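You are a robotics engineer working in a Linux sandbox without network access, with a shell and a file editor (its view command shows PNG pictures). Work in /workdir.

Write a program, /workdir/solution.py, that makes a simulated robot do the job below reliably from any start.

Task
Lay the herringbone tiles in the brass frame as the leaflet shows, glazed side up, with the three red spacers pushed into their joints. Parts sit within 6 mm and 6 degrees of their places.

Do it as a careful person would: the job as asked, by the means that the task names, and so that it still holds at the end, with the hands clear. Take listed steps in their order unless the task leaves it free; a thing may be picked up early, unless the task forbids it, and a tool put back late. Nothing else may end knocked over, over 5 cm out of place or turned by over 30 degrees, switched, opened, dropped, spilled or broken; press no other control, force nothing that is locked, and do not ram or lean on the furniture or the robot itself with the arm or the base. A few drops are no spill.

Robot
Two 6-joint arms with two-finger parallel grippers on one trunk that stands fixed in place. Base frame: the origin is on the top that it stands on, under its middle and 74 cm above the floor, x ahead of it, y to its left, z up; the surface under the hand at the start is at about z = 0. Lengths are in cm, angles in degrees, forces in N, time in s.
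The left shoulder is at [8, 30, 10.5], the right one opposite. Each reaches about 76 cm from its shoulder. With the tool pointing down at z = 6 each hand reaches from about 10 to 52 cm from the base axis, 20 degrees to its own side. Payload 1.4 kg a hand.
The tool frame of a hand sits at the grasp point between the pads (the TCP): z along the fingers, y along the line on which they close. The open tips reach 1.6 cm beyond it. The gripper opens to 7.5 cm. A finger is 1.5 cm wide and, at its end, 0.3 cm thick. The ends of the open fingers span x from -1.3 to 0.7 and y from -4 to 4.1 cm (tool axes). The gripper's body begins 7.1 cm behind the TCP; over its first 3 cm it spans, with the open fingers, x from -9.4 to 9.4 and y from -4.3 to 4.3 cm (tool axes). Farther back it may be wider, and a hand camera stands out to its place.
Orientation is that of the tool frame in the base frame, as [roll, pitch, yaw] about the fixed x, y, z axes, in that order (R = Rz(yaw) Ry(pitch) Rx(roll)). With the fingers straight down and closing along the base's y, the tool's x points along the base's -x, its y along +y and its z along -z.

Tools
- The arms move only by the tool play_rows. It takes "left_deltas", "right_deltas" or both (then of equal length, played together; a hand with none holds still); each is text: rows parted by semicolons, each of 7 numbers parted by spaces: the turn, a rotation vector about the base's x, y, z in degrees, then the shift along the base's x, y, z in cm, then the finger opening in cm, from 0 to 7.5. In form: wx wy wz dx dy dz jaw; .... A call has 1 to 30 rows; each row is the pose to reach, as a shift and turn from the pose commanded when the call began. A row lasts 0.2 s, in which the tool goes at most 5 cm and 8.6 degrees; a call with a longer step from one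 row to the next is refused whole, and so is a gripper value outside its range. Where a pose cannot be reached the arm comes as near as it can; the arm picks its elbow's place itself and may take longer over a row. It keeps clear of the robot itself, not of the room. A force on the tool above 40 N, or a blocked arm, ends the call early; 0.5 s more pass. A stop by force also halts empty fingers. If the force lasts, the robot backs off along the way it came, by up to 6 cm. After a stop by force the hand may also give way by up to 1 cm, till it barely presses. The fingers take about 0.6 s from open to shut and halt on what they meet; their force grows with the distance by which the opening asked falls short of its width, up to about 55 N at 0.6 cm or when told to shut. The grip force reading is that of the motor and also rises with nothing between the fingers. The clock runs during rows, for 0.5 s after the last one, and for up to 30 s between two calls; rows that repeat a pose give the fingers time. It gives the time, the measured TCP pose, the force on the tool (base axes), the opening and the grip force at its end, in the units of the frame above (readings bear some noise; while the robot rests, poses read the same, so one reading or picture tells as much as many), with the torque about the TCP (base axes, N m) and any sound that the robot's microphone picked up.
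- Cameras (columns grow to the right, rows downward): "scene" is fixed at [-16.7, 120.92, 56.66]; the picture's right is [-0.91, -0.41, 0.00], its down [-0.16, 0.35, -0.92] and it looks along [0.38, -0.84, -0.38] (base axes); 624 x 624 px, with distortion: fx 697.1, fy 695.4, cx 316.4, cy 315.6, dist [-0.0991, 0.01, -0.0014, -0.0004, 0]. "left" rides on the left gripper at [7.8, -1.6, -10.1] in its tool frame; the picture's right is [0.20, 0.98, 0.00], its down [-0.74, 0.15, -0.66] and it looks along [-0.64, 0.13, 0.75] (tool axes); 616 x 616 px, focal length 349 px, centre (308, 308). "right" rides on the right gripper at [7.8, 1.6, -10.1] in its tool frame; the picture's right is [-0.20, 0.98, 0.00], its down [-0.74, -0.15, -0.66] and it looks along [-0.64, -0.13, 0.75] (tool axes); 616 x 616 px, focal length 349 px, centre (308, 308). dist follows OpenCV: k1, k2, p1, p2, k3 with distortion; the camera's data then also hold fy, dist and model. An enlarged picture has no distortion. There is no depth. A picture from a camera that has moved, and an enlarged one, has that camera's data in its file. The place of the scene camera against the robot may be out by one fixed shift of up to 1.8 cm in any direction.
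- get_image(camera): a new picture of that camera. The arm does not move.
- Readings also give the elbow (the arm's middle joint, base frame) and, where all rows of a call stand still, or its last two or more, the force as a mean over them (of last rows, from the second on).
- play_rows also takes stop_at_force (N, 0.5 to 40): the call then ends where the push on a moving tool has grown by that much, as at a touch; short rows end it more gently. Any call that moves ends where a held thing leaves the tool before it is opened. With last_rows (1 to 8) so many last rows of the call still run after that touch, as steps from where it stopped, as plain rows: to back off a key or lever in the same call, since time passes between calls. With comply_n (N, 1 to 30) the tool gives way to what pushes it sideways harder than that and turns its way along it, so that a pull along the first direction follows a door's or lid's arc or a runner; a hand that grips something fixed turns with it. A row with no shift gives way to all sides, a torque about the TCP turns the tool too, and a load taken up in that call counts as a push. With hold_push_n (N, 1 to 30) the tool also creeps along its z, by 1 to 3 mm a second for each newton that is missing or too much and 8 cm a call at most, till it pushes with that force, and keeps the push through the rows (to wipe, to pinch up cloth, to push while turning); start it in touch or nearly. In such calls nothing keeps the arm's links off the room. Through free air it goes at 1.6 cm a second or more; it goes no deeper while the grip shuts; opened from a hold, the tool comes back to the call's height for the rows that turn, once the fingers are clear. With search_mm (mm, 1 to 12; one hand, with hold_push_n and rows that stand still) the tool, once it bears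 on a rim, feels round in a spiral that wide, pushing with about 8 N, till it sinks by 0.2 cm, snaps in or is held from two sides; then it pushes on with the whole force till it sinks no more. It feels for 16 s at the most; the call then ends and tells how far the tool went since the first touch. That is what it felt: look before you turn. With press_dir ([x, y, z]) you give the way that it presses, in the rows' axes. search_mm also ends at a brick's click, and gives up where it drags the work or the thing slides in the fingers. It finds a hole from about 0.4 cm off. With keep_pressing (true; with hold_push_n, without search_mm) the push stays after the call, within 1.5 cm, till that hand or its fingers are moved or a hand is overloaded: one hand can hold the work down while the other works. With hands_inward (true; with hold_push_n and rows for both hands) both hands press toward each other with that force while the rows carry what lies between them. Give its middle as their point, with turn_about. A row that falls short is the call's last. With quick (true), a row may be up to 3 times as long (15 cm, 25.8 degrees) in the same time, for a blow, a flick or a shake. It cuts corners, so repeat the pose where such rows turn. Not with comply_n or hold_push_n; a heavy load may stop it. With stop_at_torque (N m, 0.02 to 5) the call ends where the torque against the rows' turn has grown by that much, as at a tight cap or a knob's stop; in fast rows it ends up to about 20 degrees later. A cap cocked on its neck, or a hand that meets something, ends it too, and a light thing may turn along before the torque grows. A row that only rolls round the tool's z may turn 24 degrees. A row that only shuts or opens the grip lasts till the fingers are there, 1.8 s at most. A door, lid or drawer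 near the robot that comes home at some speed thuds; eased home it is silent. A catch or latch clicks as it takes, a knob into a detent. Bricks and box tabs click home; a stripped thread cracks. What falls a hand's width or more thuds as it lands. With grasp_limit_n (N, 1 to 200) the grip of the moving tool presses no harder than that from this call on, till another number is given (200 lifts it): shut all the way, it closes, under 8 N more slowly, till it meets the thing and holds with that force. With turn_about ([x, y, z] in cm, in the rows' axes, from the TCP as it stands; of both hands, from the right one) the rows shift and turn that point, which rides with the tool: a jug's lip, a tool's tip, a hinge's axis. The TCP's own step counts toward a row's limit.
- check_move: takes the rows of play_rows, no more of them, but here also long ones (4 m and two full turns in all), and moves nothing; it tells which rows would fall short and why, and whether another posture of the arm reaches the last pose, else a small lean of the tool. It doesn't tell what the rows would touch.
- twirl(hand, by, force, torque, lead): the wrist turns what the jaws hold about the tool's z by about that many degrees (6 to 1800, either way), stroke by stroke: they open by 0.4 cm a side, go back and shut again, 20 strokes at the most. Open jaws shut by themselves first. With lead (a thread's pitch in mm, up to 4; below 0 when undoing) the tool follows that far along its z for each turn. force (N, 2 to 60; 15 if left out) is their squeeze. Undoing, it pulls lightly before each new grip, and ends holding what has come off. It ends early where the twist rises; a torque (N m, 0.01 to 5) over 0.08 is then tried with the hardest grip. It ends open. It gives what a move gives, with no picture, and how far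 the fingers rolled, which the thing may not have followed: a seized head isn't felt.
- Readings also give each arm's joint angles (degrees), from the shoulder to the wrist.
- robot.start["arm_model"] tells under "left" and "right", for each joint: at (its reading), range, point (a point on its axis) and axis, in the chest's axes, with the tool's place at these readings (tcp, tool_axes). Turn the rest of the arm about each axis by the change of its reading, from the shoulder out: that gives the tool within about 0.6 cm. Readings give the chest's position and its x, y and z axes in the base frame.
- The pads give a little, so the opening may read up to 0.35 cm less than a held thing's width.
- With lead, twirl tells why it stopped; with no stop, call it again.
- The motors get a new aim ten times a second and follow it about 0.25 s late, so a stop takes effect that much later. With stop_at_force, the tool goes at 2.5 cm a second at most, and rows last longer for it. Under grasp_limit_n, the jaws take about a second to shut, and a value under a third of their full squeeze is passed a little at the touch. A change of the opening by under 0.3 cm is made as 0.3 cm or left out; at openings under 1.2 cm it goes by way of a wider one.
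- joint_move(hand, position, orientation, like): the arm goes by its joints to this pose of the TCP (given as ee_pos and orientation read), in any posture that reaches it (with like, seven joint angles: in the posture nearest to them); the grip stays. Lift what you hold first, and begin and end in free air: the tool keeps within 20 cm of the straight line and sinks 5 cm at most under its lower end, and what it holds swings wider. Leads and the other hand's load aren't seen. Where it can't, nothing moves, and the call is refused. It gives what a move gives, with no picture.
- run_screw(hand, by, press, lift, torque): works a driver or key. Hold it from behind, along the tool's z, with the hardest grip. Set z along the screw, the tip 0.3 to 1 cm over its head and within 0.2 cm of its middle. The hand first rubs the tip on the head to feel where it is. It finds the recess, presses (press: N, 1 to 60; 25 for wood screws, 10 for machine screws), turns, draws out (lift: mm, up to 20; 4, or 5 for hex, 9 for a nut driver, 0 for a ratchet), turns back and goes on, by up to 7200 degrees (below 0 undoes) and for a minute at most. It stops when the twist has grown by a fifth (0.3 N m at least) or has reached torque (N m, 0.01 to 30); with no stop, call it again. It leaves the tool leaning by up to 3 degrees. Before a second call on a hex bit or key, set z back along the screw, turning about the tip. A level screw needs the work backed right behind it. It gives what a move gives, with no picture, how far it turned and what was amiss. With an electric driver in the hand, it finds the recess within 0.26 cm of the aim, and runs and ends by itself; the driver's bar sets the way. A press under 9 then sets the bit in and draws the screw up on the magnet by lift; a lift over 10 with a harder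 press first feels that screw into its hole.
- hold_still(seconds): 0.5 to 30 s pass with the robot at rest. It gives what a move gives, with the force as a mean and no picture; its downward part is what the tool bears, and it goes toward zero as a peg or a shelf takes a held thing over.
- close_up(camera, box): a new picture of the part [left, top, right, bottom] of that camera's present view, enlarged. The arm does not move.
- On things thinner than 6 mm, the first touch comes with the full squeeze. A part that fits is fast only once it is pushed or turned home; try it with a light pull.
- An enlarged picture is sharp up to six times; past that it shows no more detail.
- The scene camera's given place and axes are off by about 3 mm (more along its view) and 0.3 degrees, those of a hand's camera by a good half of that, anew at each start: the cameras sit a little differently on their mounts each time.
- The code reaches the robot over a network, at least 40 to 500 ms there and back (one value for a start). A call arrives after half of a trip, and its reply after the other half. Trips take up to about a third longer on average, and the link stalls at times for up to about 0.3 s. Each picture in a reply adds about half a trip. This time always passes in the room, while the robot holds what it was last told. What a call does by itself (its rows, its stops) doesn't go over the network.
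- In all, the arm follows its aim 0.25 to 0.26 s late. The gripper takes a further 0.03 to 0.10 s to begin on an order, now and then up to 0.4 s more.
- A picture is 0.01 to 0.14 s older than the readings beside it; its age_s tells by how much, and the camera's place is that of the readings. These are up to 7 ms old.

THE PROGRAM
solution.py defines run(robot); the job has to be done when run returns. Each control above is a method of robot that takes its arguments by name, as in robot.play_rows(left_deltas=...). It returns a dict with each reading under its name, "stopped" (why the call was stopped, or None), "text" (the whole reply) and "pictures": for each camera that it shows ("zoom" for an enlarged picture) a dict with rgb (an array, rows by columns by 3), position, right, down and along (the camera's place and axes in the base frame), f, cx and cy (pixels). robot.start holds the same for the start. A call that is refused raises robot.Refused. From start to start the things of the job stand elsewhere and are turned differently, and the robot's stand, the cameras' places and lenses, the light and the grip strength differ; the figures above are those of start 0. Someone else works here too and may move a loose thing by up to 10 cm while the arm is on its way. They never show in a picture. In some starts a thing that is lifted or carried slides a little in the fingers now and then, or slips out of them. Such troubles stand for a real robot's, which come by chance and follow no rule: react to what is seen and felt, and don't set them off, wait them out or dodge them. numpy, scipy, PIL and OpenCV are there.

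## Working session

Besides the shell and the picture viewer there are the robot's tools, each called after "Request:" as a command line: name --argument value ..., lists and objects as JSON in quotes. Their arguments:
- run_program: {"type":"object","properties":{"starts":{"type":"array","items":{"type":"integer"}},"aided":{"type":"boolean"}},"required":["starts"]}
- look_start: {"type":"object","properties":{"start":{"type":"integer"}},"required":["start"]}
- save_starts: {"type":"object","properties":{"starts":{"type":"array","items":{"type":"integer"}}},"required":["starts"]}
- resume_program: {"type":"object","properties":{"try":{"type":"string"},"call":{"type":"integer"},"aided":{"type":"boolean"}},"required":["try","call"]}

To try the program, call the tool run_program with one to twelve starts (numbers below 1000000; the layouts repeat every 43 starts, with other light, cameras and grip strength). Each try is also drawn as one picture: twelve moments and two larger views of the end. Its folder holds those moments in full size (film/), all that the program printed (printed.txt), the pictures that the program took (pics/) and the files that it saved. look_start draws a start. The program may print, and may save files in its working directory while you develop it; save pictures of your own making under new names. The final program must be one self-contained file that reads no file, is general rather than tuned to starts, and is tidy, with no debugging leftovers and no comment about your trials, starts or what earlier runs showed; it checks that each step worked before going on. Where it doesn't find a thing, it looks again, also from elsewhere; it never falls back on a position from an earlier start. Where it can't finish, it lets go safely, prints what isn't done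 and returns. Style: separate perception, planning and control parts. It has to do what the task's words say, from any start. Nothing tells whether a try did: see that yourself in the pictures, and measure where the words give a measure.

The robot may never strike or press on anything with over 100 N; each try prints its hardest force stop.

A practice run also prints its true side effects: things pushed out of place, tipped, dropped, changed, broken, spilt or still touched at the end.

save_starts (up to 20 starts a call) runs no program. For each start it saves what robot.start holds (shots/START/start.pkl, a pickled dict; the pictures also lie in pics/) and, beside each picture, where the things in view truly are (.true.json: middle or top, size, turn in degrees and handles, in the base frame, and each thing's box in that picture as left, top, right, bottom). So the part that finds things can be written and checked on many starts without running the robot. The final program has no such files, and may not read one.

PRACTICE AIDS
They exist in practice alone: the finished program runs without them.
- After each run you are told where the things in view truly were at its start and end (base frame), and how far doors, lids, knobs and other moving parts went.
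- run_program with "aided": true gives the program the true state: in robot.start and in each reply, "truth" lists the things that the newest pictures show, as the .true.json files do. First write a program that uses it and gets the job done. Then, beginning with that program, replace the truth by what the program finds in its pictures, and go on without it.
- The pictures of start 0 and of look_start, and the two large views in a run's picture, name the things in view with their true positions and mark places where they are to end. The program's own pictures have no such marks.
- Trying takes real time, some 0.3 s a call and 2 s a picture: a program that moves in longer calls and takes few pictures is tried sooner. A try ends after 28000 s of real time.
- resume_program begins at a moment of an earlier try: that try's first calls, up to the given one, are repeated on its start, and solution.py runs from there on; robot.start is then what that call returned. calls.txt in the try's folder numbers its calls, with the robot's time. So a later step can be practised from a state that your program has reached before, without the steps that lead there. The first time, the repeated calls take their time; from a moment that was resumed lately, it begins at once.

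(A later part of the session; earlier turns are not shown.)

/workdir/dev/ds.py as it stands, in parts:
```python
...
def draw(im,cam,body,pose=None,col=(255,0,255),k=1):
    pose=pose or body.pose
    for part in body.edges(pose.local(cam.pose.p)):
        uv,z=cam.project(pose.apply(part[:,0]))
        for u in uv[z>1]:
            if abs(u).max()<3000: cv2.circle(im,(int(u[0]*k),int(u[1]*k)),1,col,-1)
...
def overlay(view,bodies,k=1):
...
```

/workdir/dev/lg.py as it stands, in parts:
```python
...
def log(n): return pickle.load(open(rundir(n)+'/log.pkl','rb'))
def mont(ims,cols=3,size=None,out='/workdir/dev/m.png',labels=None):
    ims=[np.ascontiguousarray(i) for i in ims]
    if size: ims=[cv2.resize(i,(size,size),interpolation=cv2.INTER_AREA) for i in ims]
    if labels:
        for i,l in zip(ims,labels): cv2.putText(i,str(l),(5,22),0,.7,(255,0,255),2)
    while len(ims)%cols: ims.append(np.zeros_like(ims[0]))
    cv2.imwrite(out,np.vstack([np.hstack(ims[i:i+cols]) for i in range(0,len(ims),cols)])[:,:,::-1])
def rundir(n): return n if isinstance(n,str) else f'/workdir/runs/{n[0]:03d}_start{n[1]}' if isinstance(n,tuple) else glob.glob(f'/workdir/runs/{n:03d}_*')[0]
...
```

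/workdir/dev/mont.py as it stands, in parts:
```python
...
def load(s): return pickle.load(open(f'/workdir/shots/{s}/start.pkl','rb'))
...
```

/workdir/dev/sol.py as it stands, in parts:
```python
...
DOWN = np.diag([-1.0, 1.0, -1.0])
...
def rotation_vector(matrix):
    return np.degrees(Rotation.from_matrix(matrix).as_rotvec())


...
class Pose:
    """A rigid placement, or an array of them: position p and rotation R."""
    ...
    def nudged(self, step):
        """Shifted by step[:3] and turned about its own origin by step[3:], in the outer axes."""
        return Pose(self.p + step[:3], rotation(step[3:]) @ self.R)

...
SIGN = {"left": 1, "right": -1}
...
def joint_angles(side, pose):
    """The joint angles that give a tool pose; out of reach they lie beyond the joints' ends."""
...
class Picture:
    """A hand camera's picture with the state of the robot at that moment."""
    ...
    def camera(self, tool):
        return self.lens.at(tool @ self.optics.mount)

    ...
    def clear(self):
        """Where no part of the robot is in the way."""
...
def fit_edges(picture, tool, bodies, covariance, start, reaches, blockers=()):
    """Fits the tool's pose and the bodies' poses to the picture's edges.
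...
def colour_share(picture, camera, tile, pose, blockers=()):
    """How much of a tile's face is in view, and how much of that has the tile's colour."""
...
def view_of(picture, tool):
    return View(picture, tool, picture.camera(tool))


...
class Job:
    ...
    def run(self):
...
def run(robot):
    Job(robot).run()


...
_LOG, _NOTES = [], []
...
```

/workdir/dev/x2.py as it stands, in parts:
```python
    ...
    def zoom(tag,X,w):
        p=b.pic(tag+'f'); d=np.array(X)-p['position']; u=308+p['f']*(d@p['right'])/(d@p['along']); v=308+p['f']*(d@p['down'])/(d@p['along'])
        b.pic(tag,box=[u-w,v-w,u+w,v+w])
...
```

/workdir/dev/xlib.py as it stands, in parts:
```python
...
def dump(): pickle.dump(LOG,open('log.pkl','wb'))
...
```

```bash
cd /workdir; cat src/p8_control.py src/p9_hands.py src/pa_job.py; cat dev/hooks.py dev/build.sh dev/ed.py dev/lg.py dev/ds.py
```

```text
# ======================================================================================
# Control
# ======================================================================================

class Setback(Exception):
    """A step that didn't work out; the job looks again and plans anew."""


class Arm:
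    """One arm. Poses given to it are true ones; it steers by the difference from its readings."""
    ROW_SHIFT, ROW_TURN = 3.6, 7.0

    def __init__(self, robot, side, world):
        self.robot, self.side, self.world = robot, side, world
        self.optics = Optics(side)
        self.jaw, self.held, self.parked = WIDE_OPEN, None, False
        self.residual = np.zeros(6)
        self.read(robot.start)

    def read(self, reply):
        turn = Rotation.from_euler("xyz", reply[f"{self.side}_orientation"], degrees=True).as_matrix()
        self.reading = Pose(reply[f"{self.side}_ee_pos"], turn)
        self.q = joint_angles(self.side, self.reading)
        self.gap = reply[f"{self.side}_finger_gap"]
        self.force = np.array(reply[f"{self.side}_wrist_force"])

    @property
    def calibration(self):
        return self.world.belief.calibration[self.side]

    @property
    def tool(self):
        """The true pose of the tool, as the readings and the last picture tell it."""
        return self.calibration.true_pose(self.q).nudged(self.residual)

    def seen_at(self, tool):
        self.residual = self.calibration.true_pose(self.q).step_to(tool)

    def play(self, steps, jaw=None, **options):
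        """Plays steps from the present pose; gives the reason if the robot stopped early."""
        self.jaw, self.parked = self.jaw if jaw is None else jaw, False
        rows = "; ".join(" ".join(f"{value:.3f}" for value in (*step[3:], *step[:3], self.jaw)) for step in steps)
        reply = self.robot.play_rows(**{f"{self.side}_deltas": rows}, **options)
        self.read(reply)
        return reply["stopped"]

    def follow(self, way, jaw=None, pace=1.0):
        """Goes along joint readings, setting off and arriving gently."""
        poses = tool_pose(self.side, np.vstack([self.q, way]))
        lengths = [max(norm(step[:3]) / self.ROW_SHIFT, norm(step[3:]) / self.ROW_TURN, 1e-6)
                   for step in (poses[k].step_to(poses[k + 1]) for k in range(len(way)))]
        marks = np.r_[0, np.cumsum(lengths)] / pace
        speeds = np.ones(int(np.ceil(marks[-1] + 1.0)))
        speeds[[0, -1]] = 0.5
        times = np.cumsum(speeds) / speeds.sum() * marks[-1]
        postures = np.stack([np.interp(times, marks, joint) for joint in np.vstack([self.q, way]).T], 1)
        for part in np.array_split(postures, -(-len(postures) // 30)):
            stopped = self.play([self.reading.step_to(pose) for pose in tool_pose(self.side, part)], jaw)
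            if stopped or norm(self.reading.p - tool_pose(self.side, part[-1]).p) > 2.5:
                raise Setback(f"the {self.side} arm stopped on its way ({stopped})")

    def glide(self, target, jaw=None, pace=1.0, **options):
        """Goes straight to a pose; gives the reason if the robot stopped early."""
        aim = tool_pose(self.side, self.calibration.angles_for(target.nudged(-self.residual)))
        step = self.reading.step_to(aim)
        count = min(int(max(norm(step[:3]) / 1.5, norm(step[3:]) / 5) / pace) + 1, 30)
        return self.play(np.linspace(0, 1, count + 1)[1:, None] * step, jaw, **options)

    def error(self, target):
        """How far the fingertips are from where a pose has them, and the turn that is missing."""
        step = self.tool.step_to(target)
        return target.apply(UP * TIP) - self.tool.apply(UP * TIP), step[3:]

    def settle(self, target, tolerance=0.05, tries=4):
        """Works against the joints' friction till the tool is at a pose."""
        for _ in range(tries):
            shift, turn = self.error(target)
            if norm(shift) < tolerance and norm(turn) < 8 * tolerance:
                break
            if stopped := self.glide(target):
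                raise Setback(f"the {self.side} arm stopped ({stopped})")

    def set_jaw(self, jaw):
        self.play([np.zeros(6)], jaw)


class Rig:
    """The robot as a whole: moves that keep clear of things, and pictures that go into the map."""
    PARK = (60, 11, 15, 25, 10)

    def __init__(self, robot, world):
        self.robot, self.world = robot, world
        self.arms = {side: Arm(robot, side, world) for side in SIGN}

    @property
    def angles(self):
        return {side: arm.q for side, arm in self.arms.items()}

    def room(self, side, without=()):
        return Room(side, self.world, self.angles, without)

    def rooms(self, without=()):
        return {side: self.room(side, without) for side in SIGN}

    def travel(self, arm, target, jaw=None):
        """Takes an arm to a pose in free air, with the other one out of the way."""
        for other in self.arms.values():
            if other is not arm:
                self.park(other)
        self.move(arm, target, jaw)

    def move(self, arm, target, jaw=None):
        load = np.vstack([box.corners for box in arm.held.boxes()]) if arm.held else None
        way = self.room(arm.side).route(arm.q, target, round(arm.gap, 1) if arm.held else WIDE_OPEN, load)
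        if way is None:
            raise Setback(f"no clear way for the {arm.side} arm")
        if np.abs(way[-1] - arm.q).max() > 12:
            arm.residual = np.zeros(6)
        arm.follow(way, jaw, 0.75 if arm.held else 1.0)

    def park(self, arm):
        if not arm.parked:
            self.move(arm, arm.calibration.true_pose(joint_angles(arm.side, polar_pose(arm.side, *self.PARK))))
            arm.parked = True

    def picture(self, arm):
        data = self.robot.get_image(camera=arm.side)["pictures"][arm.side]
        return Picture(data, arm.optics, self.angles, arm.gap)

    def enlarged(self, arm, camera, point, half):
        """An enlarged picture of the surroundings, half cm each way, of a point."""
        centre, depth = camera.project(point)
        size = 2 * camera.centre.mean()
        reach = np.clip(half * camera.f / depth, size / 12, size / 3)
        centre = np.clip(centre, reach, size - reach)
        box = [int(value) for value in (*(centre - reach), *(centre + reach))]
        data = self.robot.close_up(camera=arm.side, box=box)["pictures"]["zoom"]
        return Picture(data, arm.optics, self.angles, arm.gap)

    def look(self, arm, picture=None):
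        """Takes a picture into the map; gives its view and the things seen in it."""
        view, seen = self.world.digest(picture or self.picture(arm), arm.held)
        arm.seen_at(view.tool)
        return view, seen

# ======================================================================================
# Control: taking, setting down and pushing things
# ======================================================================================

class Hands:
    """The handling steps; each checks its outcome and raises a Setback if it has failed."""

    def __init__(self, rig):
        self.rig, self.world = rig, rig.world

    def inspect(self, arm, thing):
        """Measures a resting thing from where the arm is; tells whether it showed well enough."""
        view, seen = self.rig.look(arm)
        if isinstance(thing, Tile) or thing not in seen:
            return thing in seen
        enlarged = self.rig.enlarged(arm, view.camera, thing.middle, 2.9)
        return self.world.measure_spacer(thing, view_of(enlarged, view.tool))

    def withdraw(self, arm, height=HOVER):
        """Goes straight up, or as far as the joints allow."""
        room = self.rig.room(arm.side)
        for rise in (height, height * 0.7, height * 0.4):
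            if room.margin(arm.tool.raised(rise)) > 1:
                break
        arm.glide(arm.tool.raised(rise))

    def pick(self, arm, thing, hold):
        """Takes a thing from the hover above it."""
        tile = isinstance(thing, Tile)
        arm.glide((thing.pose @ hold.grasp).raised(1.4 if tile else 2.0), hold.opening)
        if hold.opening < (TILE_OPENINGS if tile else SPACER_OPENINGS)[0] and tile:
            self.rig.look(arm)
        grasp = thing.pose @ hold.grasp
        arm.settle(grasp.raised(1.3 if tile else 1.9), 0.1, tries=2)
        stopped = arm.glide(grasp, pace=0.5)
        note("pick: down", arm.error(grasp), arm.force, stopped)  #DEV
        if stopped or norm(arm.error(grasp)[0]) > 0.42:
            self.withdraw(arm)
            raise Setback(f"the fingers met something on their way down to the {thing}")
        arm.settle(grasp, 0.07, tries=2)
        arm.set_jaw(0.0)
        note("pick: shut", arm.error(grasp), arm.gap)  #DEV
        if not self.fits(arm, thing):
            arm.set_jaw(hold.opening)
            self.world.disturb(thing)
            self.withdraw(arm)
            raise Setback(f"the fingers didn't close on the {thing}")
        self.world.take_off(thing)
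        thing.pose = arm.tool.inverse @ thing.pose
        arm.held = thing
        arm.glide(arm.tool.raised(0.8), pace=0.4)
        self.check_grip(arm)
        self.withdraw(arm, HOVER - 0.8)
        self.check_grip(arm)

    @staticmethod
    def fits(arm, thing):
        width = TILE_WIDTH if isinstance(thing, Tile) else 2 * Spacer.KNOB
        return width - 0.42 < arm.gap < width + 0.15

    def check_grip(self, arm):
        if not self.fits(arm, arm.held):
            raise Setback(f"the {arm.held} has slipped in the fingers")

    def look_holding(self, arm):
        """Measures the held thing and the surroundings from where the arm is."""
        self.check_grip(arm)
        picture, thing = self.rig.picture(arm), arm.held
        if isinstance(thing, Tile):
            measured = measure_held_tile(picture, thing)
        else:
            measured = measure_held_spacer(self.rig.enlarged(arm, picture.camera(Pose()), thing.middle, 2.6), thing)
        seen = self.rig.look(arm, picture)[1]
        note("held", measured, thing.pose.p, rotation_vector(thing.pose.R @ DOWN), "residual", arm.residual, len(seen))  #DEV
        return measured, seen

    def let_go(self, arm, opening):
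        thing, pose = arm.held, arm.tool @ arm.held.pose
        arm.set_jaw(opening)
        arm.held, thing.pose = None, pose
        self.world.put_on(thing)
        arm.glide(arm.tool.raised(1.0), pace=0.5)
        self.withdraw(arm, HOVER - 1.0)

    def carry(self, arm, target):
        self.rig.travel(arm, (target @ arm.held.pose.inverse).raised(HOVER))
        self.check_grip(arm)

    def set_aside(self, arm, target):
        """Sets the held thing down on the table."""
        thing, tile = arm.held, isinstance(arm.held, Tile)
        self.carry(arm, target)
        self.look_holding(arm)
        room = self.rig.room(arm.side)
        if not tile:
            target = set_down(thing, target.p * [1, 1, 0], arm.tool.R @ thing.pose.R)
        tool = target @ thing.pose.inverse
        if footprint_room(room, thing, target) < 0.6 or room.margin(tool) < 1 or room.clearance(
                Pose.stack([tool]), TILE_RELEASE if tile else SPACER_RELEASE)[0] < -0.25:
            raise Setback(f"there is no room for the {thing} at the chosen place")
        arm.glide(tool.raised(0.8))
        arm.glide(tool, pace=0.4)
        self.check_grip(arm)
        self.let_go(arm, TILE_OPENINGS[1] if tile else SPACER_OPENINGS[0])

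    def lay(self, arm, target, goal):
        """Lowers the held tile into its place; goal gives that place as the map has it."""
        tile = arm.held
        self.carry(arm, target)

        def aim():
            if not self.look_holding(arm)[0]:
                raise Setback(f"the {tile} doesn't show between the fingers")
            room = self.rig.room(arm.side)
            release = release_pose(room, tile, tile.pose.inverse, goal(target))
            if release is None or room.margin(release @ tile.pose.inverse) < 1:
                raise Setback(f"the {tile} can't be laid as it is held")
            return release @ tile.pose.inverse, LAID_TOP + TILE_THICK + 0.3 - release.p[2]

        tool, above = aim()
        arm.glide(tool.raised(above + 0.8))
        arm.glide(tool.raised(above), pace=0.5)
        for _ in range(3):
            tool, above = aim()
            shift, turn = arm.error(tool.raised(above))
            note("lay: above", shift, turn, round(above, 2))  #DEV
            arm.settle(tool.raised(above))
            if norm(shift[:2]) < 0.25 and norm(turn) < 2:
                break
        arm.glide(tool.raised(above / 2), pace=0.4)
        arm.glide(tool, pace=0.4)
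        for _ in range(3):
            tool, _ = aim()
            shift, turn = arm.error(tool)
            note("lay: down", shift, turn, arm.force)  #DEV
            if norm(shift[:2]) < 0.07 and abs(turn[2]) < 0.6 and abs(shift[2]) < 0.12:
                break
            arm.settle(tool, 0.04, tries=3)
        self.let_go(arm, TILE_RELEASE)

    def insert(self, arm, target, goal):
        """Pushes the held spacer's blades into their joint."""
        spacer = arm.held
        self.carry(arm, target)

        def aim():
            if not (self.look_holding(arm)[0] and spacer.turn_known):
                raise Setback("the spacer doesn't show between the fingers")
            tool = goal(target) @ spacer.pose.inverse
            room = self.rig.room(arm.side)
            if room.margin(tool) < 1 or room.clearance(Pose.stack([tool]), SPACER_RELEASE)[0] < -0.2:
                raise Setback("the spacer can't be put in as it is held")
            return tool

        tool, above = aim(), Spacer.BLADE + 0.25
        arm.glide(tool.raised(above + 0.8))
        arm.glide(tool.raised(above), pace=0.5)
        for _ in range(4):
            tool = aim()
            shift, turn = arm.error(tool.raised(above))
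            note("insert: above", shift, turn)  #DEV
            arm.settle(tool.raised(above), 0.04)
            if norm(shift[:2]) < 0.1 and norm(turn) < 1.5:
                break
        for height in (0.65, 0.3, 0.0, -0.1):
            stopped = arm.glide(tool.raised(height), pace=0.3)
            note("insert: down", height, arm.error(tool), arm.force, stopped)  #DEV
        self.let_go(arm, SPACER_RELEASE)

# ======================================================================================
# The job
# ======================================================================================

# Azimuth, radius, height, yaw, lean and finger opening of the survey's viewpoints.
SURVEY = [(0, 29, 16, 0, 0, WIDE_OPEN), (-20, 24, 22, -30, 20, 0.3), (-40, 24, 22, -30, 20, 0.3),
          (-80, 14, 19, 30, 20, 0.3), (-100, 10, 16, -30, 20, 0.3), (-30, 12, 13, 0, 0, 0.3),
          (0, 14, 19, 30, 20, WIDE_OPEN), (20, 24, 22, 0, 20, WIDE_OPEN), (40, 18, 22, 0, 20, WIDE_OPEN),
          (*Rig.PARK, 0.3)]


class Job:
    def __init__(self, robot):
        self.world = World()
        self.rig = Rig(robot, self.world)
        self.hands = Hands(self.rig)
        self.arm = self.rig.arms["right"]

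    def survey(self):
        def visit(arm, stop):
            arm.follow(sweep(arm.side, arm.q, joint_angles(arm.side, polar_pose(arm.side, *stop[:5]))), stop[5])

        for stop in (SURVEY[0], SURVEY[-1]):
            visit(self.rig.arms["right"], stop)
        pictures = []
        for arm in self.rig.arms.values():
            for stop in SURVEY:
                visit(arm, stop)
                pictures.append(self.rig.picture(arm))
            arm.optics.calibrate(pictures[-len(SURVEY):])
            arm.parked = True
        return self.world.survey(pictures)

    def look_at(self, thing, tries=3):
        """Measures a thing from up to a few viewpoints; tells whether it was found."""
        eyes = []
        for _ in range(tries):
            points = (thing.pose.apply(thing.face(0)) if isinstance(thing, Tile)
                      else thing.middle + grid(*[[-1.3, 1.3]] * 3))
            side, pose = next(viewpoints(self.rig.rooms(), points, eyes, self.arm.side), (None, None))
            if side is None:
                return False
            self.arm = self.rig.arms[side]
            eyes.append((pose @ self.arm.optics.mount).p)
            self.rig.travel(self.arm, pose, WIDE_OPEN)
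            if self.hands.inspect(self.arm, thing):
                return True
            if thing not in self.world.tiles + self.world.spacers:
                return False
        return False

    def slot_pose(self, slot):
        return self.world.frame.pose @ cell_pose(slot.row, slot.column, LAID_TOP, slot.yaw)

    def goals(self, place):
        if isinstance(place, Junction):
            return [self.slot_pose(place)]
        return [self.slot_pose(place) @ Pose(R=about_z(yaw)) for yaw in np.arange(0.0, 360, 180 if place.long else 90)]

    def transfer(self, thing, place, final=True):
        """Makes one move of a thing; tells whether that was to its place."""
        fresh = False
        for _ in range(5):
            if isinstance(thing, Spacer) and not thing.measured and not self.look_at(thing):
                raise Setback("the spacer doesn't show")
            rooms = self.rig.rooms([thing])
            holds = find_holds(rooms, thing, thing.pose, self.rig.angles)
            plan = plan_transfer(self.world, rooms, thing, holds, self.goals(place), final)
            if plan is None:
                raise Setback(f"no way to take the {thing}")
            self.arm = arm = self.rig.arms[plan.hold.side]
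            hover = (thing.pose @ plan.hold.grasp).raised(HOVER)
            note("plan", thing, thing.pose.p, round(thing.pose.tilt), arm.side, plan.hold[2:], plan.final, plan.target.p, round(plan.cost, 1))  #DEV
            shift, turn = arm.error(hover)
            if fresh and norm(shift) < 2.5 and norm(turn) < 16:
                break
            self.rig.travel(arm, hover, WIDE_OPEN)
            fresh = self.hands.inspect(arm, thing)
            if not fresh and not self.look_at(thing):
                raise Setback(f"the {thing} isn't where it was")
        else:
            raise Setback(f"the {thing} couldn't be approached")
        self.hands.pick(arm, thing, plan.hold)
        if not plan.final:
            self.hands.set_aside(arm, plan.target)
        else:
            step = self.hands.lay if isinstance(thing, Tile) else self.hands.insert
            step(arm, plan.target, lambda near: min(self.goals(place), key=lambda goal: norm(goal.step_to(near)[3:])))
        seen = self.hands.inspect(arm, thing)
        note("placed", thing, seen, self.slot_pose(place).step_to(thing.aligned(self.slot_pose(place)) if isinstance(thing, Tile) else thing.pose))  #DEV
        return plan.final

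    def run(self):
        self.survey()
        for slot in SLOTS:
            tiles = [t for t in self.world.tiles if not t.slot and (t.colour, t.long) == (slot.colour, slot.long)]
            tile = min(tiles, key=lambda t: norm(t.pose.p - self.slot_pose(slot).p))
            while not self.transfer(tile, slot):
                pass
            tile.slot = slot
        for spacer, junction in zip(list(self.world.spacers), JUNCTIONS):
            while not self.transfer(spacer, junction):
                pass
        self.rig.park(self.arm)


def run(robot):
    Job(robot).run()


# ---- development hooks ----
import pickle as _pickle, traceback as _traceback, time as _time
np.set_printoptions(precision=2, suppress=True, linewidth=220)
_LOG, _NOTES = [], []
def note(*a):
    line = "[%d p%d] " % (len(_LOG), sum(l[0] in ("get_image", "close_up") for l in _LOG)) + " ".join(
        " ".join(str(np.round(v, 2)) for v in x) if isinstance(x, tuple) else str(x) for x in a)
    _NOTES.append(line)
    if globals().get("VERBOSE"): print(line)
def _strip(r):
    r = {k: v for k, v in r.items() if k != "text"}
    if "pictures" in r: r["pictures"] = {c: {k: v for k, v in p.items() if k != "rgb"} for c, p in r["pictures"].items()}
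    return r
class _Logged:
    def __init__(self, robot):
        self.robot, self.start, self.Refused = robot, robot.start, robot.Refused
    def __getattr__(self, name):
        def call(**kw):
            try: r = getattr(self.robot, name)(**kw)
            except self.Refused as e:
                _LOG.append((name, kw, {"refused": str(e)})); note("REFUSED", e); raise
            _LOG.append((name, kw, _strip(r)))
            return r
        return call
_run = run
def run(robot):
    t = _time.process_time()
    try: globals().get("experiment", _run)(_Logged(robot))
    except Exception: note("CRASH", _traceback.format_exc()[-1500:]); print(_NOTES[-1][-400:])
    finally:
        _pickle.dump((_strip(robot.start), _LOG), open("log.pkl", "wb")); open("notes.txt", "w").write("\n".join(_NOTES) + "\n")
        print("calls", len(_LOG), "pictures", sum(l[0] in ("get_image", "close_up") for l in _LOG), "cpu", round(_time.process_time() - t))
#!/bin/bash
# build.sh          -> dev/sol.py (module for offline tests)
# build.sh dev [x]  -> also solution.py with dev hooks (and an experiment file)
# build.sh final    -> also the plain solution.py (lines marked #DEV left out)
cd /workdir; cat src/p*.py dev/hooks.py > dev/sol.py
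if [ "$1" = dev ]; then cat src/p*.py dev/hooks.py $2 > solution.py; fi
if [ "$1" = final ]; then cat src/p*.py | grep -v '#DEV$' > solution.py; fi
import glob
def sub(f,a,b,n=1):
    f=glob.glob('/workdir/src/p%s_*.py'%f)[0] if isinstance(f,int) else f
    s=open(f).read(); assert s.count(a)>=1,('not found',f,a[:60]); assert n!=1 or s.count(a)==1,('ambiguous',f,a[:60]); open(f,'w').write(s.replace(a,b))
def cut(f,a,b,new):
    """replace from the start of a up to (not including) b"""
    f=glob.glob('/workdir/src/p%s_*.py'%f)[0] if isinstance(f,int) else f
    s=open(f).read(); assert s.count(a)==1,('a',s.count(a),a); i=s.index(a); j=s.index(b,i+1) if b else len(s); open(f,'w').write(s[:i]+new+s[j:])
import pickle,numpy as np,cv2,sys,glob
sys.path.insert(0,'/workdir/dev')
from kin import *
np.set_printoptions(precision=2,suppress=True,linewidth=200)
def log(n): return pickle.load(open(rundir(n)+'/log.pkl','rb'))
def mont(ims,cols=3,size=None,out='/workdir/dev/m.png',labels=None):
    ims=[np.ascontiguousarray(i) for i in ims]
    if size: ims=[cv2.resize(i,(size,size),interpolation=cv2.INTER_AREA) for i in ims]
    if labels:
        for i,l in zip(ims,labels): cv2.putText(i,str(l),(5,22),0,.7,(255,0,255),2)
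    while len(ims)%cols: ims.append(np.zeros_like(ims[0]))
    cv2.imwrite(out,np.vstack([np.hstack(ims[i:i+cols]) for i in range(0,len(ims),cols)])[:,:,::-1])
def rundir(n): return n if isinstance(n,str) else f'/workdir/runs/{n[0]:03d}_start{n[1]}' if isinstance(n,tuple) else glob.glob(f'/workdir/runs/{n:03d}_*')[0]
def pics(n):
    P=[l for l in log(n) if l['kind']=='pic']
    F=[f for f in sorted(glob.glob(rundir(n)+'/pics/*.png'),key=lambda f:int(f.split('/')[-1].split('_')[0])) if not f.split('/')[-1].startswith('000')]
    for l,f in zip(P,F):
        if 'rgb' not in l['pic']: l['pic']['rgb']=cv2.imread(f)[:,:,::-1].copy()
    return P
from sol import *
import lg,pickle,json
from lg import mont
from truth import things
def survey(run):
    P=lg.pics(run); opt={s:Optics(s) for s in SIGN}; out=[]
    park={s:joint_angles(s,polar_pose(s,60,11,15,25,10)) for s in SIGN}
    for l in P:
        ang=dict(park); ang[l['side']]=joint_angles(l['side'],Pose(l['p'],l['R']))
        out.append(Picture(l['pic'],opt[l['side']],ang,l['jaw']))
    for s in SIGN: opt[s].calibrate([p for p in out if p.side==s])
    return out
def draw(im,cam,body,pose=None,col=(255,0,255),k=1):
    pose=pose or body.pose
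    for part in body.edges(pose.local(cam.pose.p)):
        uv,z=cam.project(pose.apply(part[:,0]))
        for u in uv[z>1]:
            if abs(u).max()<3000: cv2.circle(im,(int(u[0]*k),int(u[1]*k)),1,col,-1)
def report(w,st,verbose=True):
    T=[t for t in things(st) if t['name'].endswith(' tile')]; used=set(); out=[]
    for b in w.tiles:
        c=[(norm(np.array(t['centre'][:2])-b.pose.p[:2]),i) for i,t in enumerate(T) if t['name']==str(b)]
        d,i=min(c,default=(99,-1))
        if d<4: used.add(i); out.append('%s%s(%d) d=%.1f,%.1f y=%.0f'%(b.colour[0],'L' if b.long else 's',b.sightings,*(b.pose.p[:2]-T[i]['centre'][:2]),wrap(b.pose.yaw-T[i]['yaw'],b.period)))
        else: out.append('EXTRA %s(%d) %s'%(b,b.sightings,b.pose.p.round(1)))
    out+=['MISSED %s %s'%(t['name'],t['centre']) for i,t in enumerate(T) if i not in used]
    print(st,' | '.join(out))
def report_sp(w,st):
    T=[t for t in things(st) if 'spacer' in t['name']]; out=[]
    for b in w.spacers:
        d,t=min([(norm(np.array(t['centre'][:2])-b.middle[:2]),i) for i,t in enumerate(T)],default=(99,0))
        out.append(('(%d) d=%s'%(b.sightings,(b.middle-T[t]['centre']).round(1))) if d<4 else 'EXTRA(%d) %s'%(b.sightings,b.middle.round(1)))
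    print('   spacers',len(T),' | '.join(out))
def overlay(view,bodies,k=1):
    im=cv2.resize(view.picture.raw,None,fx=k,fy=k,interpolation=cv2.INTER_CUBIC)
    e=cv2.resize((view.picture.clear^grow(view.picture.clear,1)).astype(np.uint8),None,fx=k,fy=k,interpolation=0)>0; im[e]=(255,255,0)
    for b in bodies:
        if isinstance(b,Spacer):
            for p in Spacer.BODY+Spacer.MARK:
                uv,d=view.camera.project(b.pose.apply(p))
                if d.min()>1: cv2.polylines(im,[cv2.convexHull(((uv*k-.5)*16).astype(np.int32))],True,(0,255,0),1,cv2.LINE_AA,4)
        else: draw(im,view.camera,b,k=k)
    return im
```

View /workdir/runs/009_start4/pics/065_left.png

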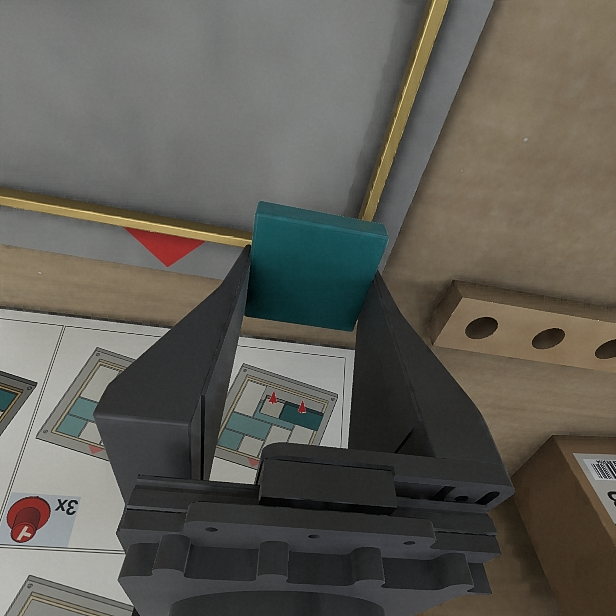

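```bash
cd /workdir; cat > dev/rp.py <<'EOF'
"""Offline replay of a logged run: the program gets the logged replies in order."""
import pickle, glob, cv2, sys
import sol
from sol import *
from lg import rundir, mont
class End(BaseException): pass
class Replay:
    class Refused(Exception): pass
    def __init__(self, run, stop=None):
        self.dir = d = rundir(run); self.start, self.log = pickle.load(open(d + '/log.pkl', 'rb'))
        self.files = [f for f in sorted(glob.glob(d + '/pics/*.png'), key=lambda f: int(f.split('/')[-1].split('_')[0])) if not f.split('/')[-1].startswith('000')]
        self.k, self.n, self.stop = 0, 0, stop
        self.index = {}; n = 0
        for k, l in enumerate(self.log):
            for cam in l[2].get('pictures', {}) if l[0] in ('get_image', 'close_up') else []:
                self.index[k] = n; n += 1
    def rgb(self, k):
        return cv2.imread(self.files[self.index[k]])[:, :, ::-1].copy()
    def __getattr__(self, name):
        def call(**kw):
            if self.k >= len(self.log) or self.k == self.stop: raise End('end')
            n, okw, r = self.log[self.k]
            if n != name: raise End('mismatch at %d: %s vs %s' % (self.k, n, name))
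            r = dict(r)
            if self.k in self.index:
                r['pictures'] = {c: dict(p, rgb=self.rgb(self.k)) for c, p in r['pictures'].items()}
            self.k += 1; sol._LOG.append((n, okw, None))
            if 'refused' in r: raise Replay.Refused(r['refused'])
            return r
        return call
def replay(run, stop=None, verbose=False):
    sol._LOG.clear(); sol._NOTES.clear(); sol.VERBOSE = verbose
    r = Replay(run, stop); job = Job(r)
    try: job.run()
    except End as e: print('replay:', e, 'at call', r.k)
    except Setback as e: print('setback', e, 'at call', r.k)
    return job, r
def picture_at(job, r, k):
    """The picture of logged call k with the readings before it."""
    side = r.log[k][1]['camera']; data = dict(next(iter(r.log[k][2]['pictures'].values())), rgb=r.rgb(k))
    last = next(l[2] for l in r.log[k::-1] if 'left_ee_pos' in l[2])
    ang = {s: joint_angles(s, Pose(last[s + '_ee_pos'], Rotation.from_euler('xyz', last[s + '_orientation'], degrees=True).as_matrix())) for s in SIGN}
    return Picture(data, job.rig.arms[side].optics, ang, last[side + '_finger_gap'])
EOF
dev/build.sh; cd dev; cat > t7.py <<'EOF'
from rp import *
import ds
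job,r=replay((9,4),stop=53)
arm=job.rig.arms['left']; tile=arm.held
pic=picture_at(job,r,53)
print(tile.pose.p, rotation_vector(tile.pose.R@DOWN), pic.gap)
covariance = np.diag(np.r_[[1e-3] * 6, 0.6, 0.08, 0.3, 1.5, 6.0, 1.5] ** 2)
fit = fit_edges(pic, Pose(), [tile], covariance, np.zeros(12), (0.6, 0.3, 0.12))
print(fit.step, fit.support)
pose=tile.pose.nudged(fit.step[6:])
print(colour_share(pic,pic.camera(Pose()),tile,pose))
im=ds.overlay(view_of(pic,Pose()),[tile],4); ds.draw(im,pic.camera(Pose()),tile,pose,(0,255,0),4)
mont([im[700:1500,850:1650]],1)
pickle.dump((job.world,pic,tile),open('tmp.pkl','wb'))
EOF
python t7.py
```

```text
replay: end at call 53
[ 0.06 -0.02  0.83] [ 0.11 -0.29 -0.06] 4.7
[ 0.   -0.   -0.    0.    0.    0.   -0.23  0.13  0.09  0.26 -0.38 -0.11] [Support(visible=28, share=np.float64(0.8928571428571429), edges=array([12,  2,  9,  2,  0,  0,  0,  0]))]
(np.float64(1.0), np.float32(1.0))
```

View /workdir/dev/m.png

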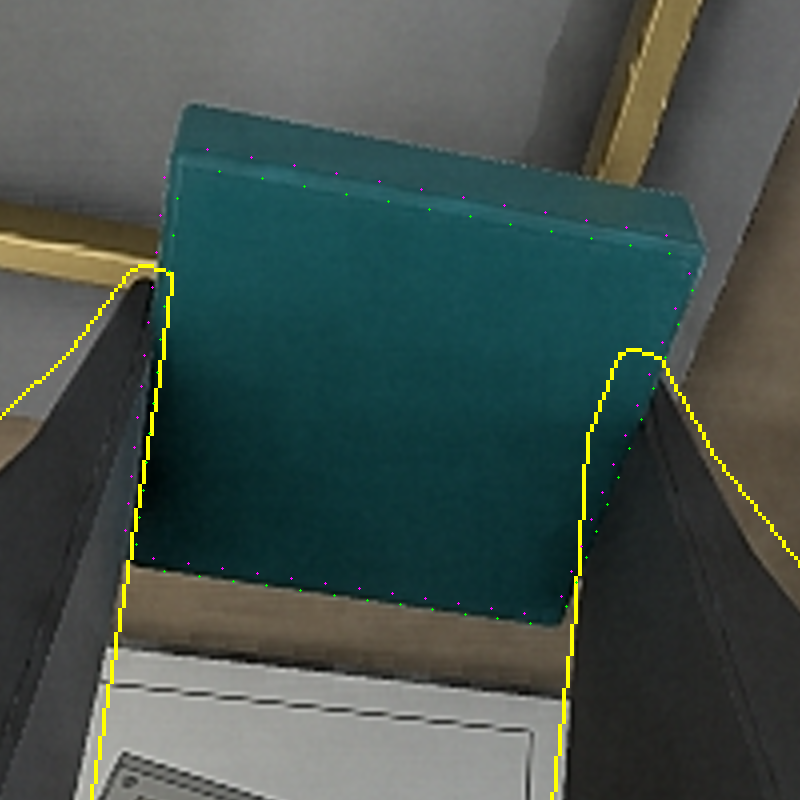

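```bash
cd /workdir/dev; python - <<'EOF'
import pickle
s,L=pickle.load(open('/workdir/runs/009_start4/log.pkl','rb'))
print(L[53][0], L[53][2].keys())
for t in L[53][2]['truth'] if isinstance(L[53][2]['truth'],list) else L[53][2]['truth'].items(): print(t)
print(L[52][2].keys())
EOF
cat ../runs/009_start4/calls.txt | tail -14 | cut -c1-200; python - <<'EOF'
import cv2,numpy as np
a=cv2.imread('/workdir/runs/009_start4/pics/053_left.png'); b=cv2.imread('/workdir/runs/009_start8/pics/'+sorted(__import__('os').listdir('/workdir/runs/009_start8/pics'))[-1])
cv2.imwrite('m.png',np.hstack([a,b]))
EOF
```

```text
get_image dict_keys(['stopped', 'taken', 'truth', 'pictures'])
{'name': 'long teal tile', 'centre': [11.5, 50.2, 0.6], 'size': [9.9, 4.8, 1.1], 'yaw': 145.0, 'tilt': 0, 'foot_top_z': [0.0, 1.1]}
{'name': 'long teal tile', 'centre': [28.1, 61.1, 0.6], 'size': [9.9, 4.8, 1.1], 'yaw': -82.0, 'tilt': 0, 'foot_top_z': [0.0, 1.1]}
{'name': 'long teal tile', 'centre': [17.6, 66.6, 0.6], 'size': [9.9, 4.8, 1.1], 'yaw': -86.0, 'tilt': 0, 'foot_top_z': [0.0, 1.1]}
{'name': 'square teal tile', 'centre': [38.2, 27.6, 7.3], 'size': [4.8, 4.8, 1.1], 'yaw': 90.0, 'tilt': 1, 'foot_top_z': [6.7, 7.9]}
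{'name': 'square teal tile', 'centre': [37.1, 59.2, 0.6], 'size': [4.8, 4.8, 1.1], 'yaw': -64.0, 'tilt': 0, 'foot_top_z': [0.0, 1.1]}
{'name': 'long white tile', 'centre': [31.2, 1.4, 0.6], 'size': [9.9, 4.8, 1.1], 'yaw': -98.0, 'tilt': 0, 'foot_top_z': [0.0, 1.1]}
{'name': 'long white tile', 'centre': [4.8, 12.9, 0.6], 'size': [9.9, 4.8, 1.1], 'yaw': 33.0, 'tilt': 0, 'foot_top_z': [0.0, 1.1]}
{'name': 'long white tile', 'centre': [24.7, -12.9, 0.6], 'size': [9.9, 4.8, 1.1], 'yaw': -17.0, 'tilt': 0, 'foot_top_z': [0.0, 1.1]}
{'name': 'square white tile', 'centre': [40.1, -2.1, 0.6], 'size': [4.8, 4.8, 1.1], 'yaw': 100.0, 'tilt': 0, 'foot_top_z': [0.0, 1.1]}
{'name': 'square white tile', 'centre': [36.9, -11.7, 0.6], 'size': [4.8, 4.8, 1.1], 'yaw': -74.0, 'tilt': 0, 'foot_top_z': [0.0, 1.1]}
{'name': 'red tile spacer', 'centre': [48.0, 58.9, 1.4], 'size': [2.8, 2.8, 2.8], 'yaw': 23.0, 'tilt': 2, 'foot_top_z': [0.0, 2.8]}
{'name': 'red tile spacer', 'centre': [21.1, 47.4, 1.2], 'size': [2.8, 2.8, 2.8], 'yaw': -54.0, 'tilt': 30, 'foot_top_z': [-0.7, 3.1]}
{'name': 'red tile spacer', 'centre': [9.2, 46.2, 1.2], 'size': [2.8, 2.8, 2.8], 'yaw': -131.0, 'tilt': 30, 'foot_top_z': [-0.7, 3.1]}
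{'name': 'leaflet', 'centre': [59.5, 12.9, 13.3], 'size': [42.0, 19.3, 26.5], 'yaw': -88.0, 'tilt': 0, 'foot_top_z': [0.0, 26.5]}
dict_keys(['stopped', 'time_s', 'left_ee_pos', 'left_orientation', 'left_wrist_force', 'left_wrist_torque', 'left_finger_gap', 'left_finger_force', 'left_joint angles', 'left_elbow', 'right_ee_pos', 'right_orientation', 'right_wrist_force', 'right_wrist_torque', 'right_finger_gap', 'right_finger_force', 'right_joint angles', 'right_elbow', "left joints allow a turn about the tool's z of", 'chest position', 'chest axes', 'truth', 'pictures'])
41 52.1 s play_rows
42 52.2 s get_image
43 76.2 s play_rows
44 76.2 s get_image
45 77.6 s play_rows
46 78.4 s play_rows
47 79.3 s play_rows
48 80.1 s play_rows
49 80.9 s play_rows
50 82.4 s play_rows
51 83.3 s play_rows
52 84.5 s play_rows
53 87.9 s play_rows
54 88.0 s get_image
```

View /workdir/dev/m.png

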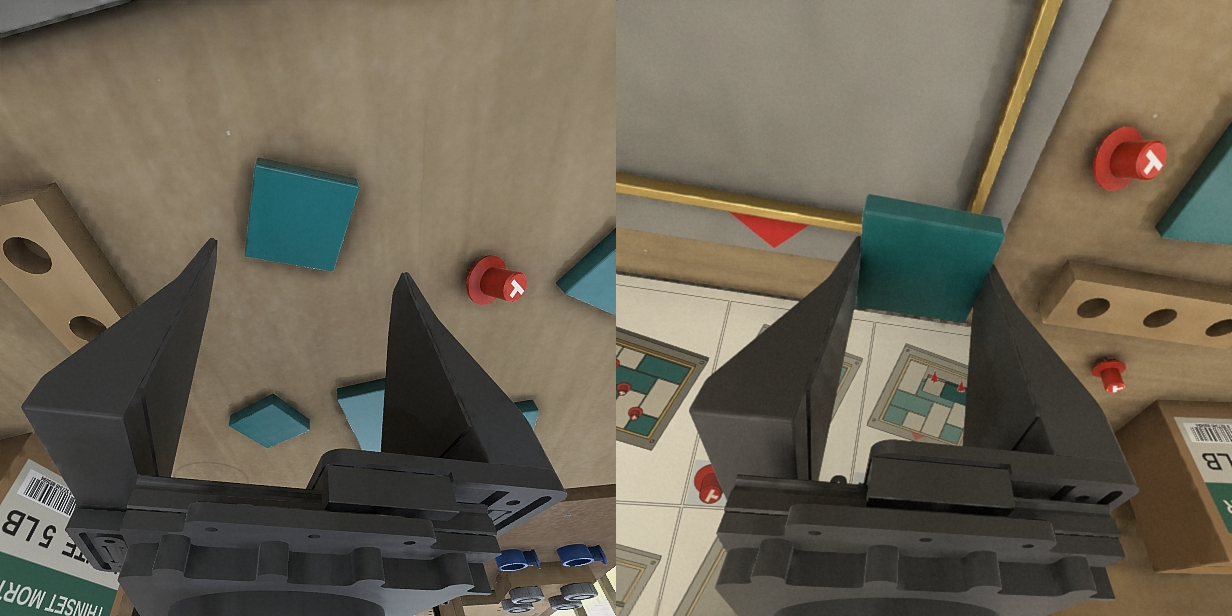

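```bash
cd /workdir; cat > dev/x4.py <<'EOF'
def experiment(robot):
    for box in ([240,190,344,294],[300,200,404,304],[280,250,384,354]):
        robot.close_up(camera="left", box=box)
EOF
dev/build.sh dev dev/x4.py
```

```text
(no output)
```

Request:
resume_program --try "009_start4" --call 54 --aided true

```text
start 4: the program ran to its end; ended at 88 s after 3 calls; force stops 0; side effects: ti teal3 is still touched; picture: runs/010_start4/film.png
truly, at the start (base frame, cm): long teal tile middle [11.5, 50.2, 0.6], turned 145.0 degrees; long teal tile middle [28.1, 61.1, 0.6], turned -82.0 degrees; long teal tile middle [17.6, 66.6, 0.6], turned -86.0 degrees; square teal tile middle [30.9, 41.9, 0.6], turned 157.0 degrees; square teal tile middle [37.1, 59.2, 0.6], turned -64.0 degrees; long white tile middle [31.2, 1.4, 0.6], turned -98.0 degrees; long white tile middle [4.8, 12.9, 0.6], turned 33.0 degrees; long white tile middle [24.7, -12.9, 0.6], turned -17.0 degrees; square white tile middle [40.1, -2.1, 0.6], turned 100.0 degrees; square white tile middle [36.9, -11.7, 0.6], turned -74.0 degrees; red tile spacer middle [48.0, 58.9, 1.4], turned 23.0 degrees; red tile spacer middle [21.1, 47.4, 1.2], turned -54.0 degrees; red tile spacer middle [9.2, 46.2, 1.2], turned -131.0 degrees; leaflet middle [59.5, 12.9, 13.3], turned -88.0 degrees; thinset carton middle [62.0, 66.0, 7.0], turned -82.0 degrees
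truly, at the end (base frame, cm): long teal tile middle [11.5, 50.2, 0.6], turned 145.0 degrees; long teal tile middle [28.1, 61.1, 0.6], turned -82.0 degrees; long teal tile middle [17.6, 66.6, 0.6], turned -86.0 degrees; square teal tile middle [38.2, 27.6, 7.3], turned 90.0 degrees; square teal tile middle [37.1, 59.2, 0.6], turned -64.0 degrees; long white tile middle [31.2, 1.4, 0.6], turned -98.0 degrees; long white tile middle [4.8, 12.9, 0.6], turned 33.0 degrees; long white tile middle [24.7, -12.9, 0.6], turned -17.0 degrees; square white tile middle [40.1, -2.1, 0.6], turned 100.0 degrees; square white tile middle [36.9, -11.7, 0.6], turned -74.0 degrees; red tile spacer middle [48.0, 58.9, 1.4], turned 23.0 degrees; red tile spacer middle [21.1, 47.4, 1.2], turned -54.0 degrees; red tile spacer middle [9.2, 46.2, 1.2], turned -131.0 degrees; leaflet middle [59.5, 12.9, 13.3], turned -88.0 degrees
calls 3 pictures 3 cpu 0
```

```bash
cd /workdir; ls runs/010_start4/pics; python - <<'EOF'
import cv2,numpy as np,glob
F=sorted(glob.glob('/workdir/runs/010_start4/pics/*zoom.png'))
cv2.imwrite('dev/m.png',np.hstack([cv2.imread(f) for f in F[:2]]))
EOF
```

```text
066_left.json
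066_left.png
067_zoom.json
067_zoom.png
068_zoom.json
068_zoom.png
069_zoom.json
069_zoom.png
```

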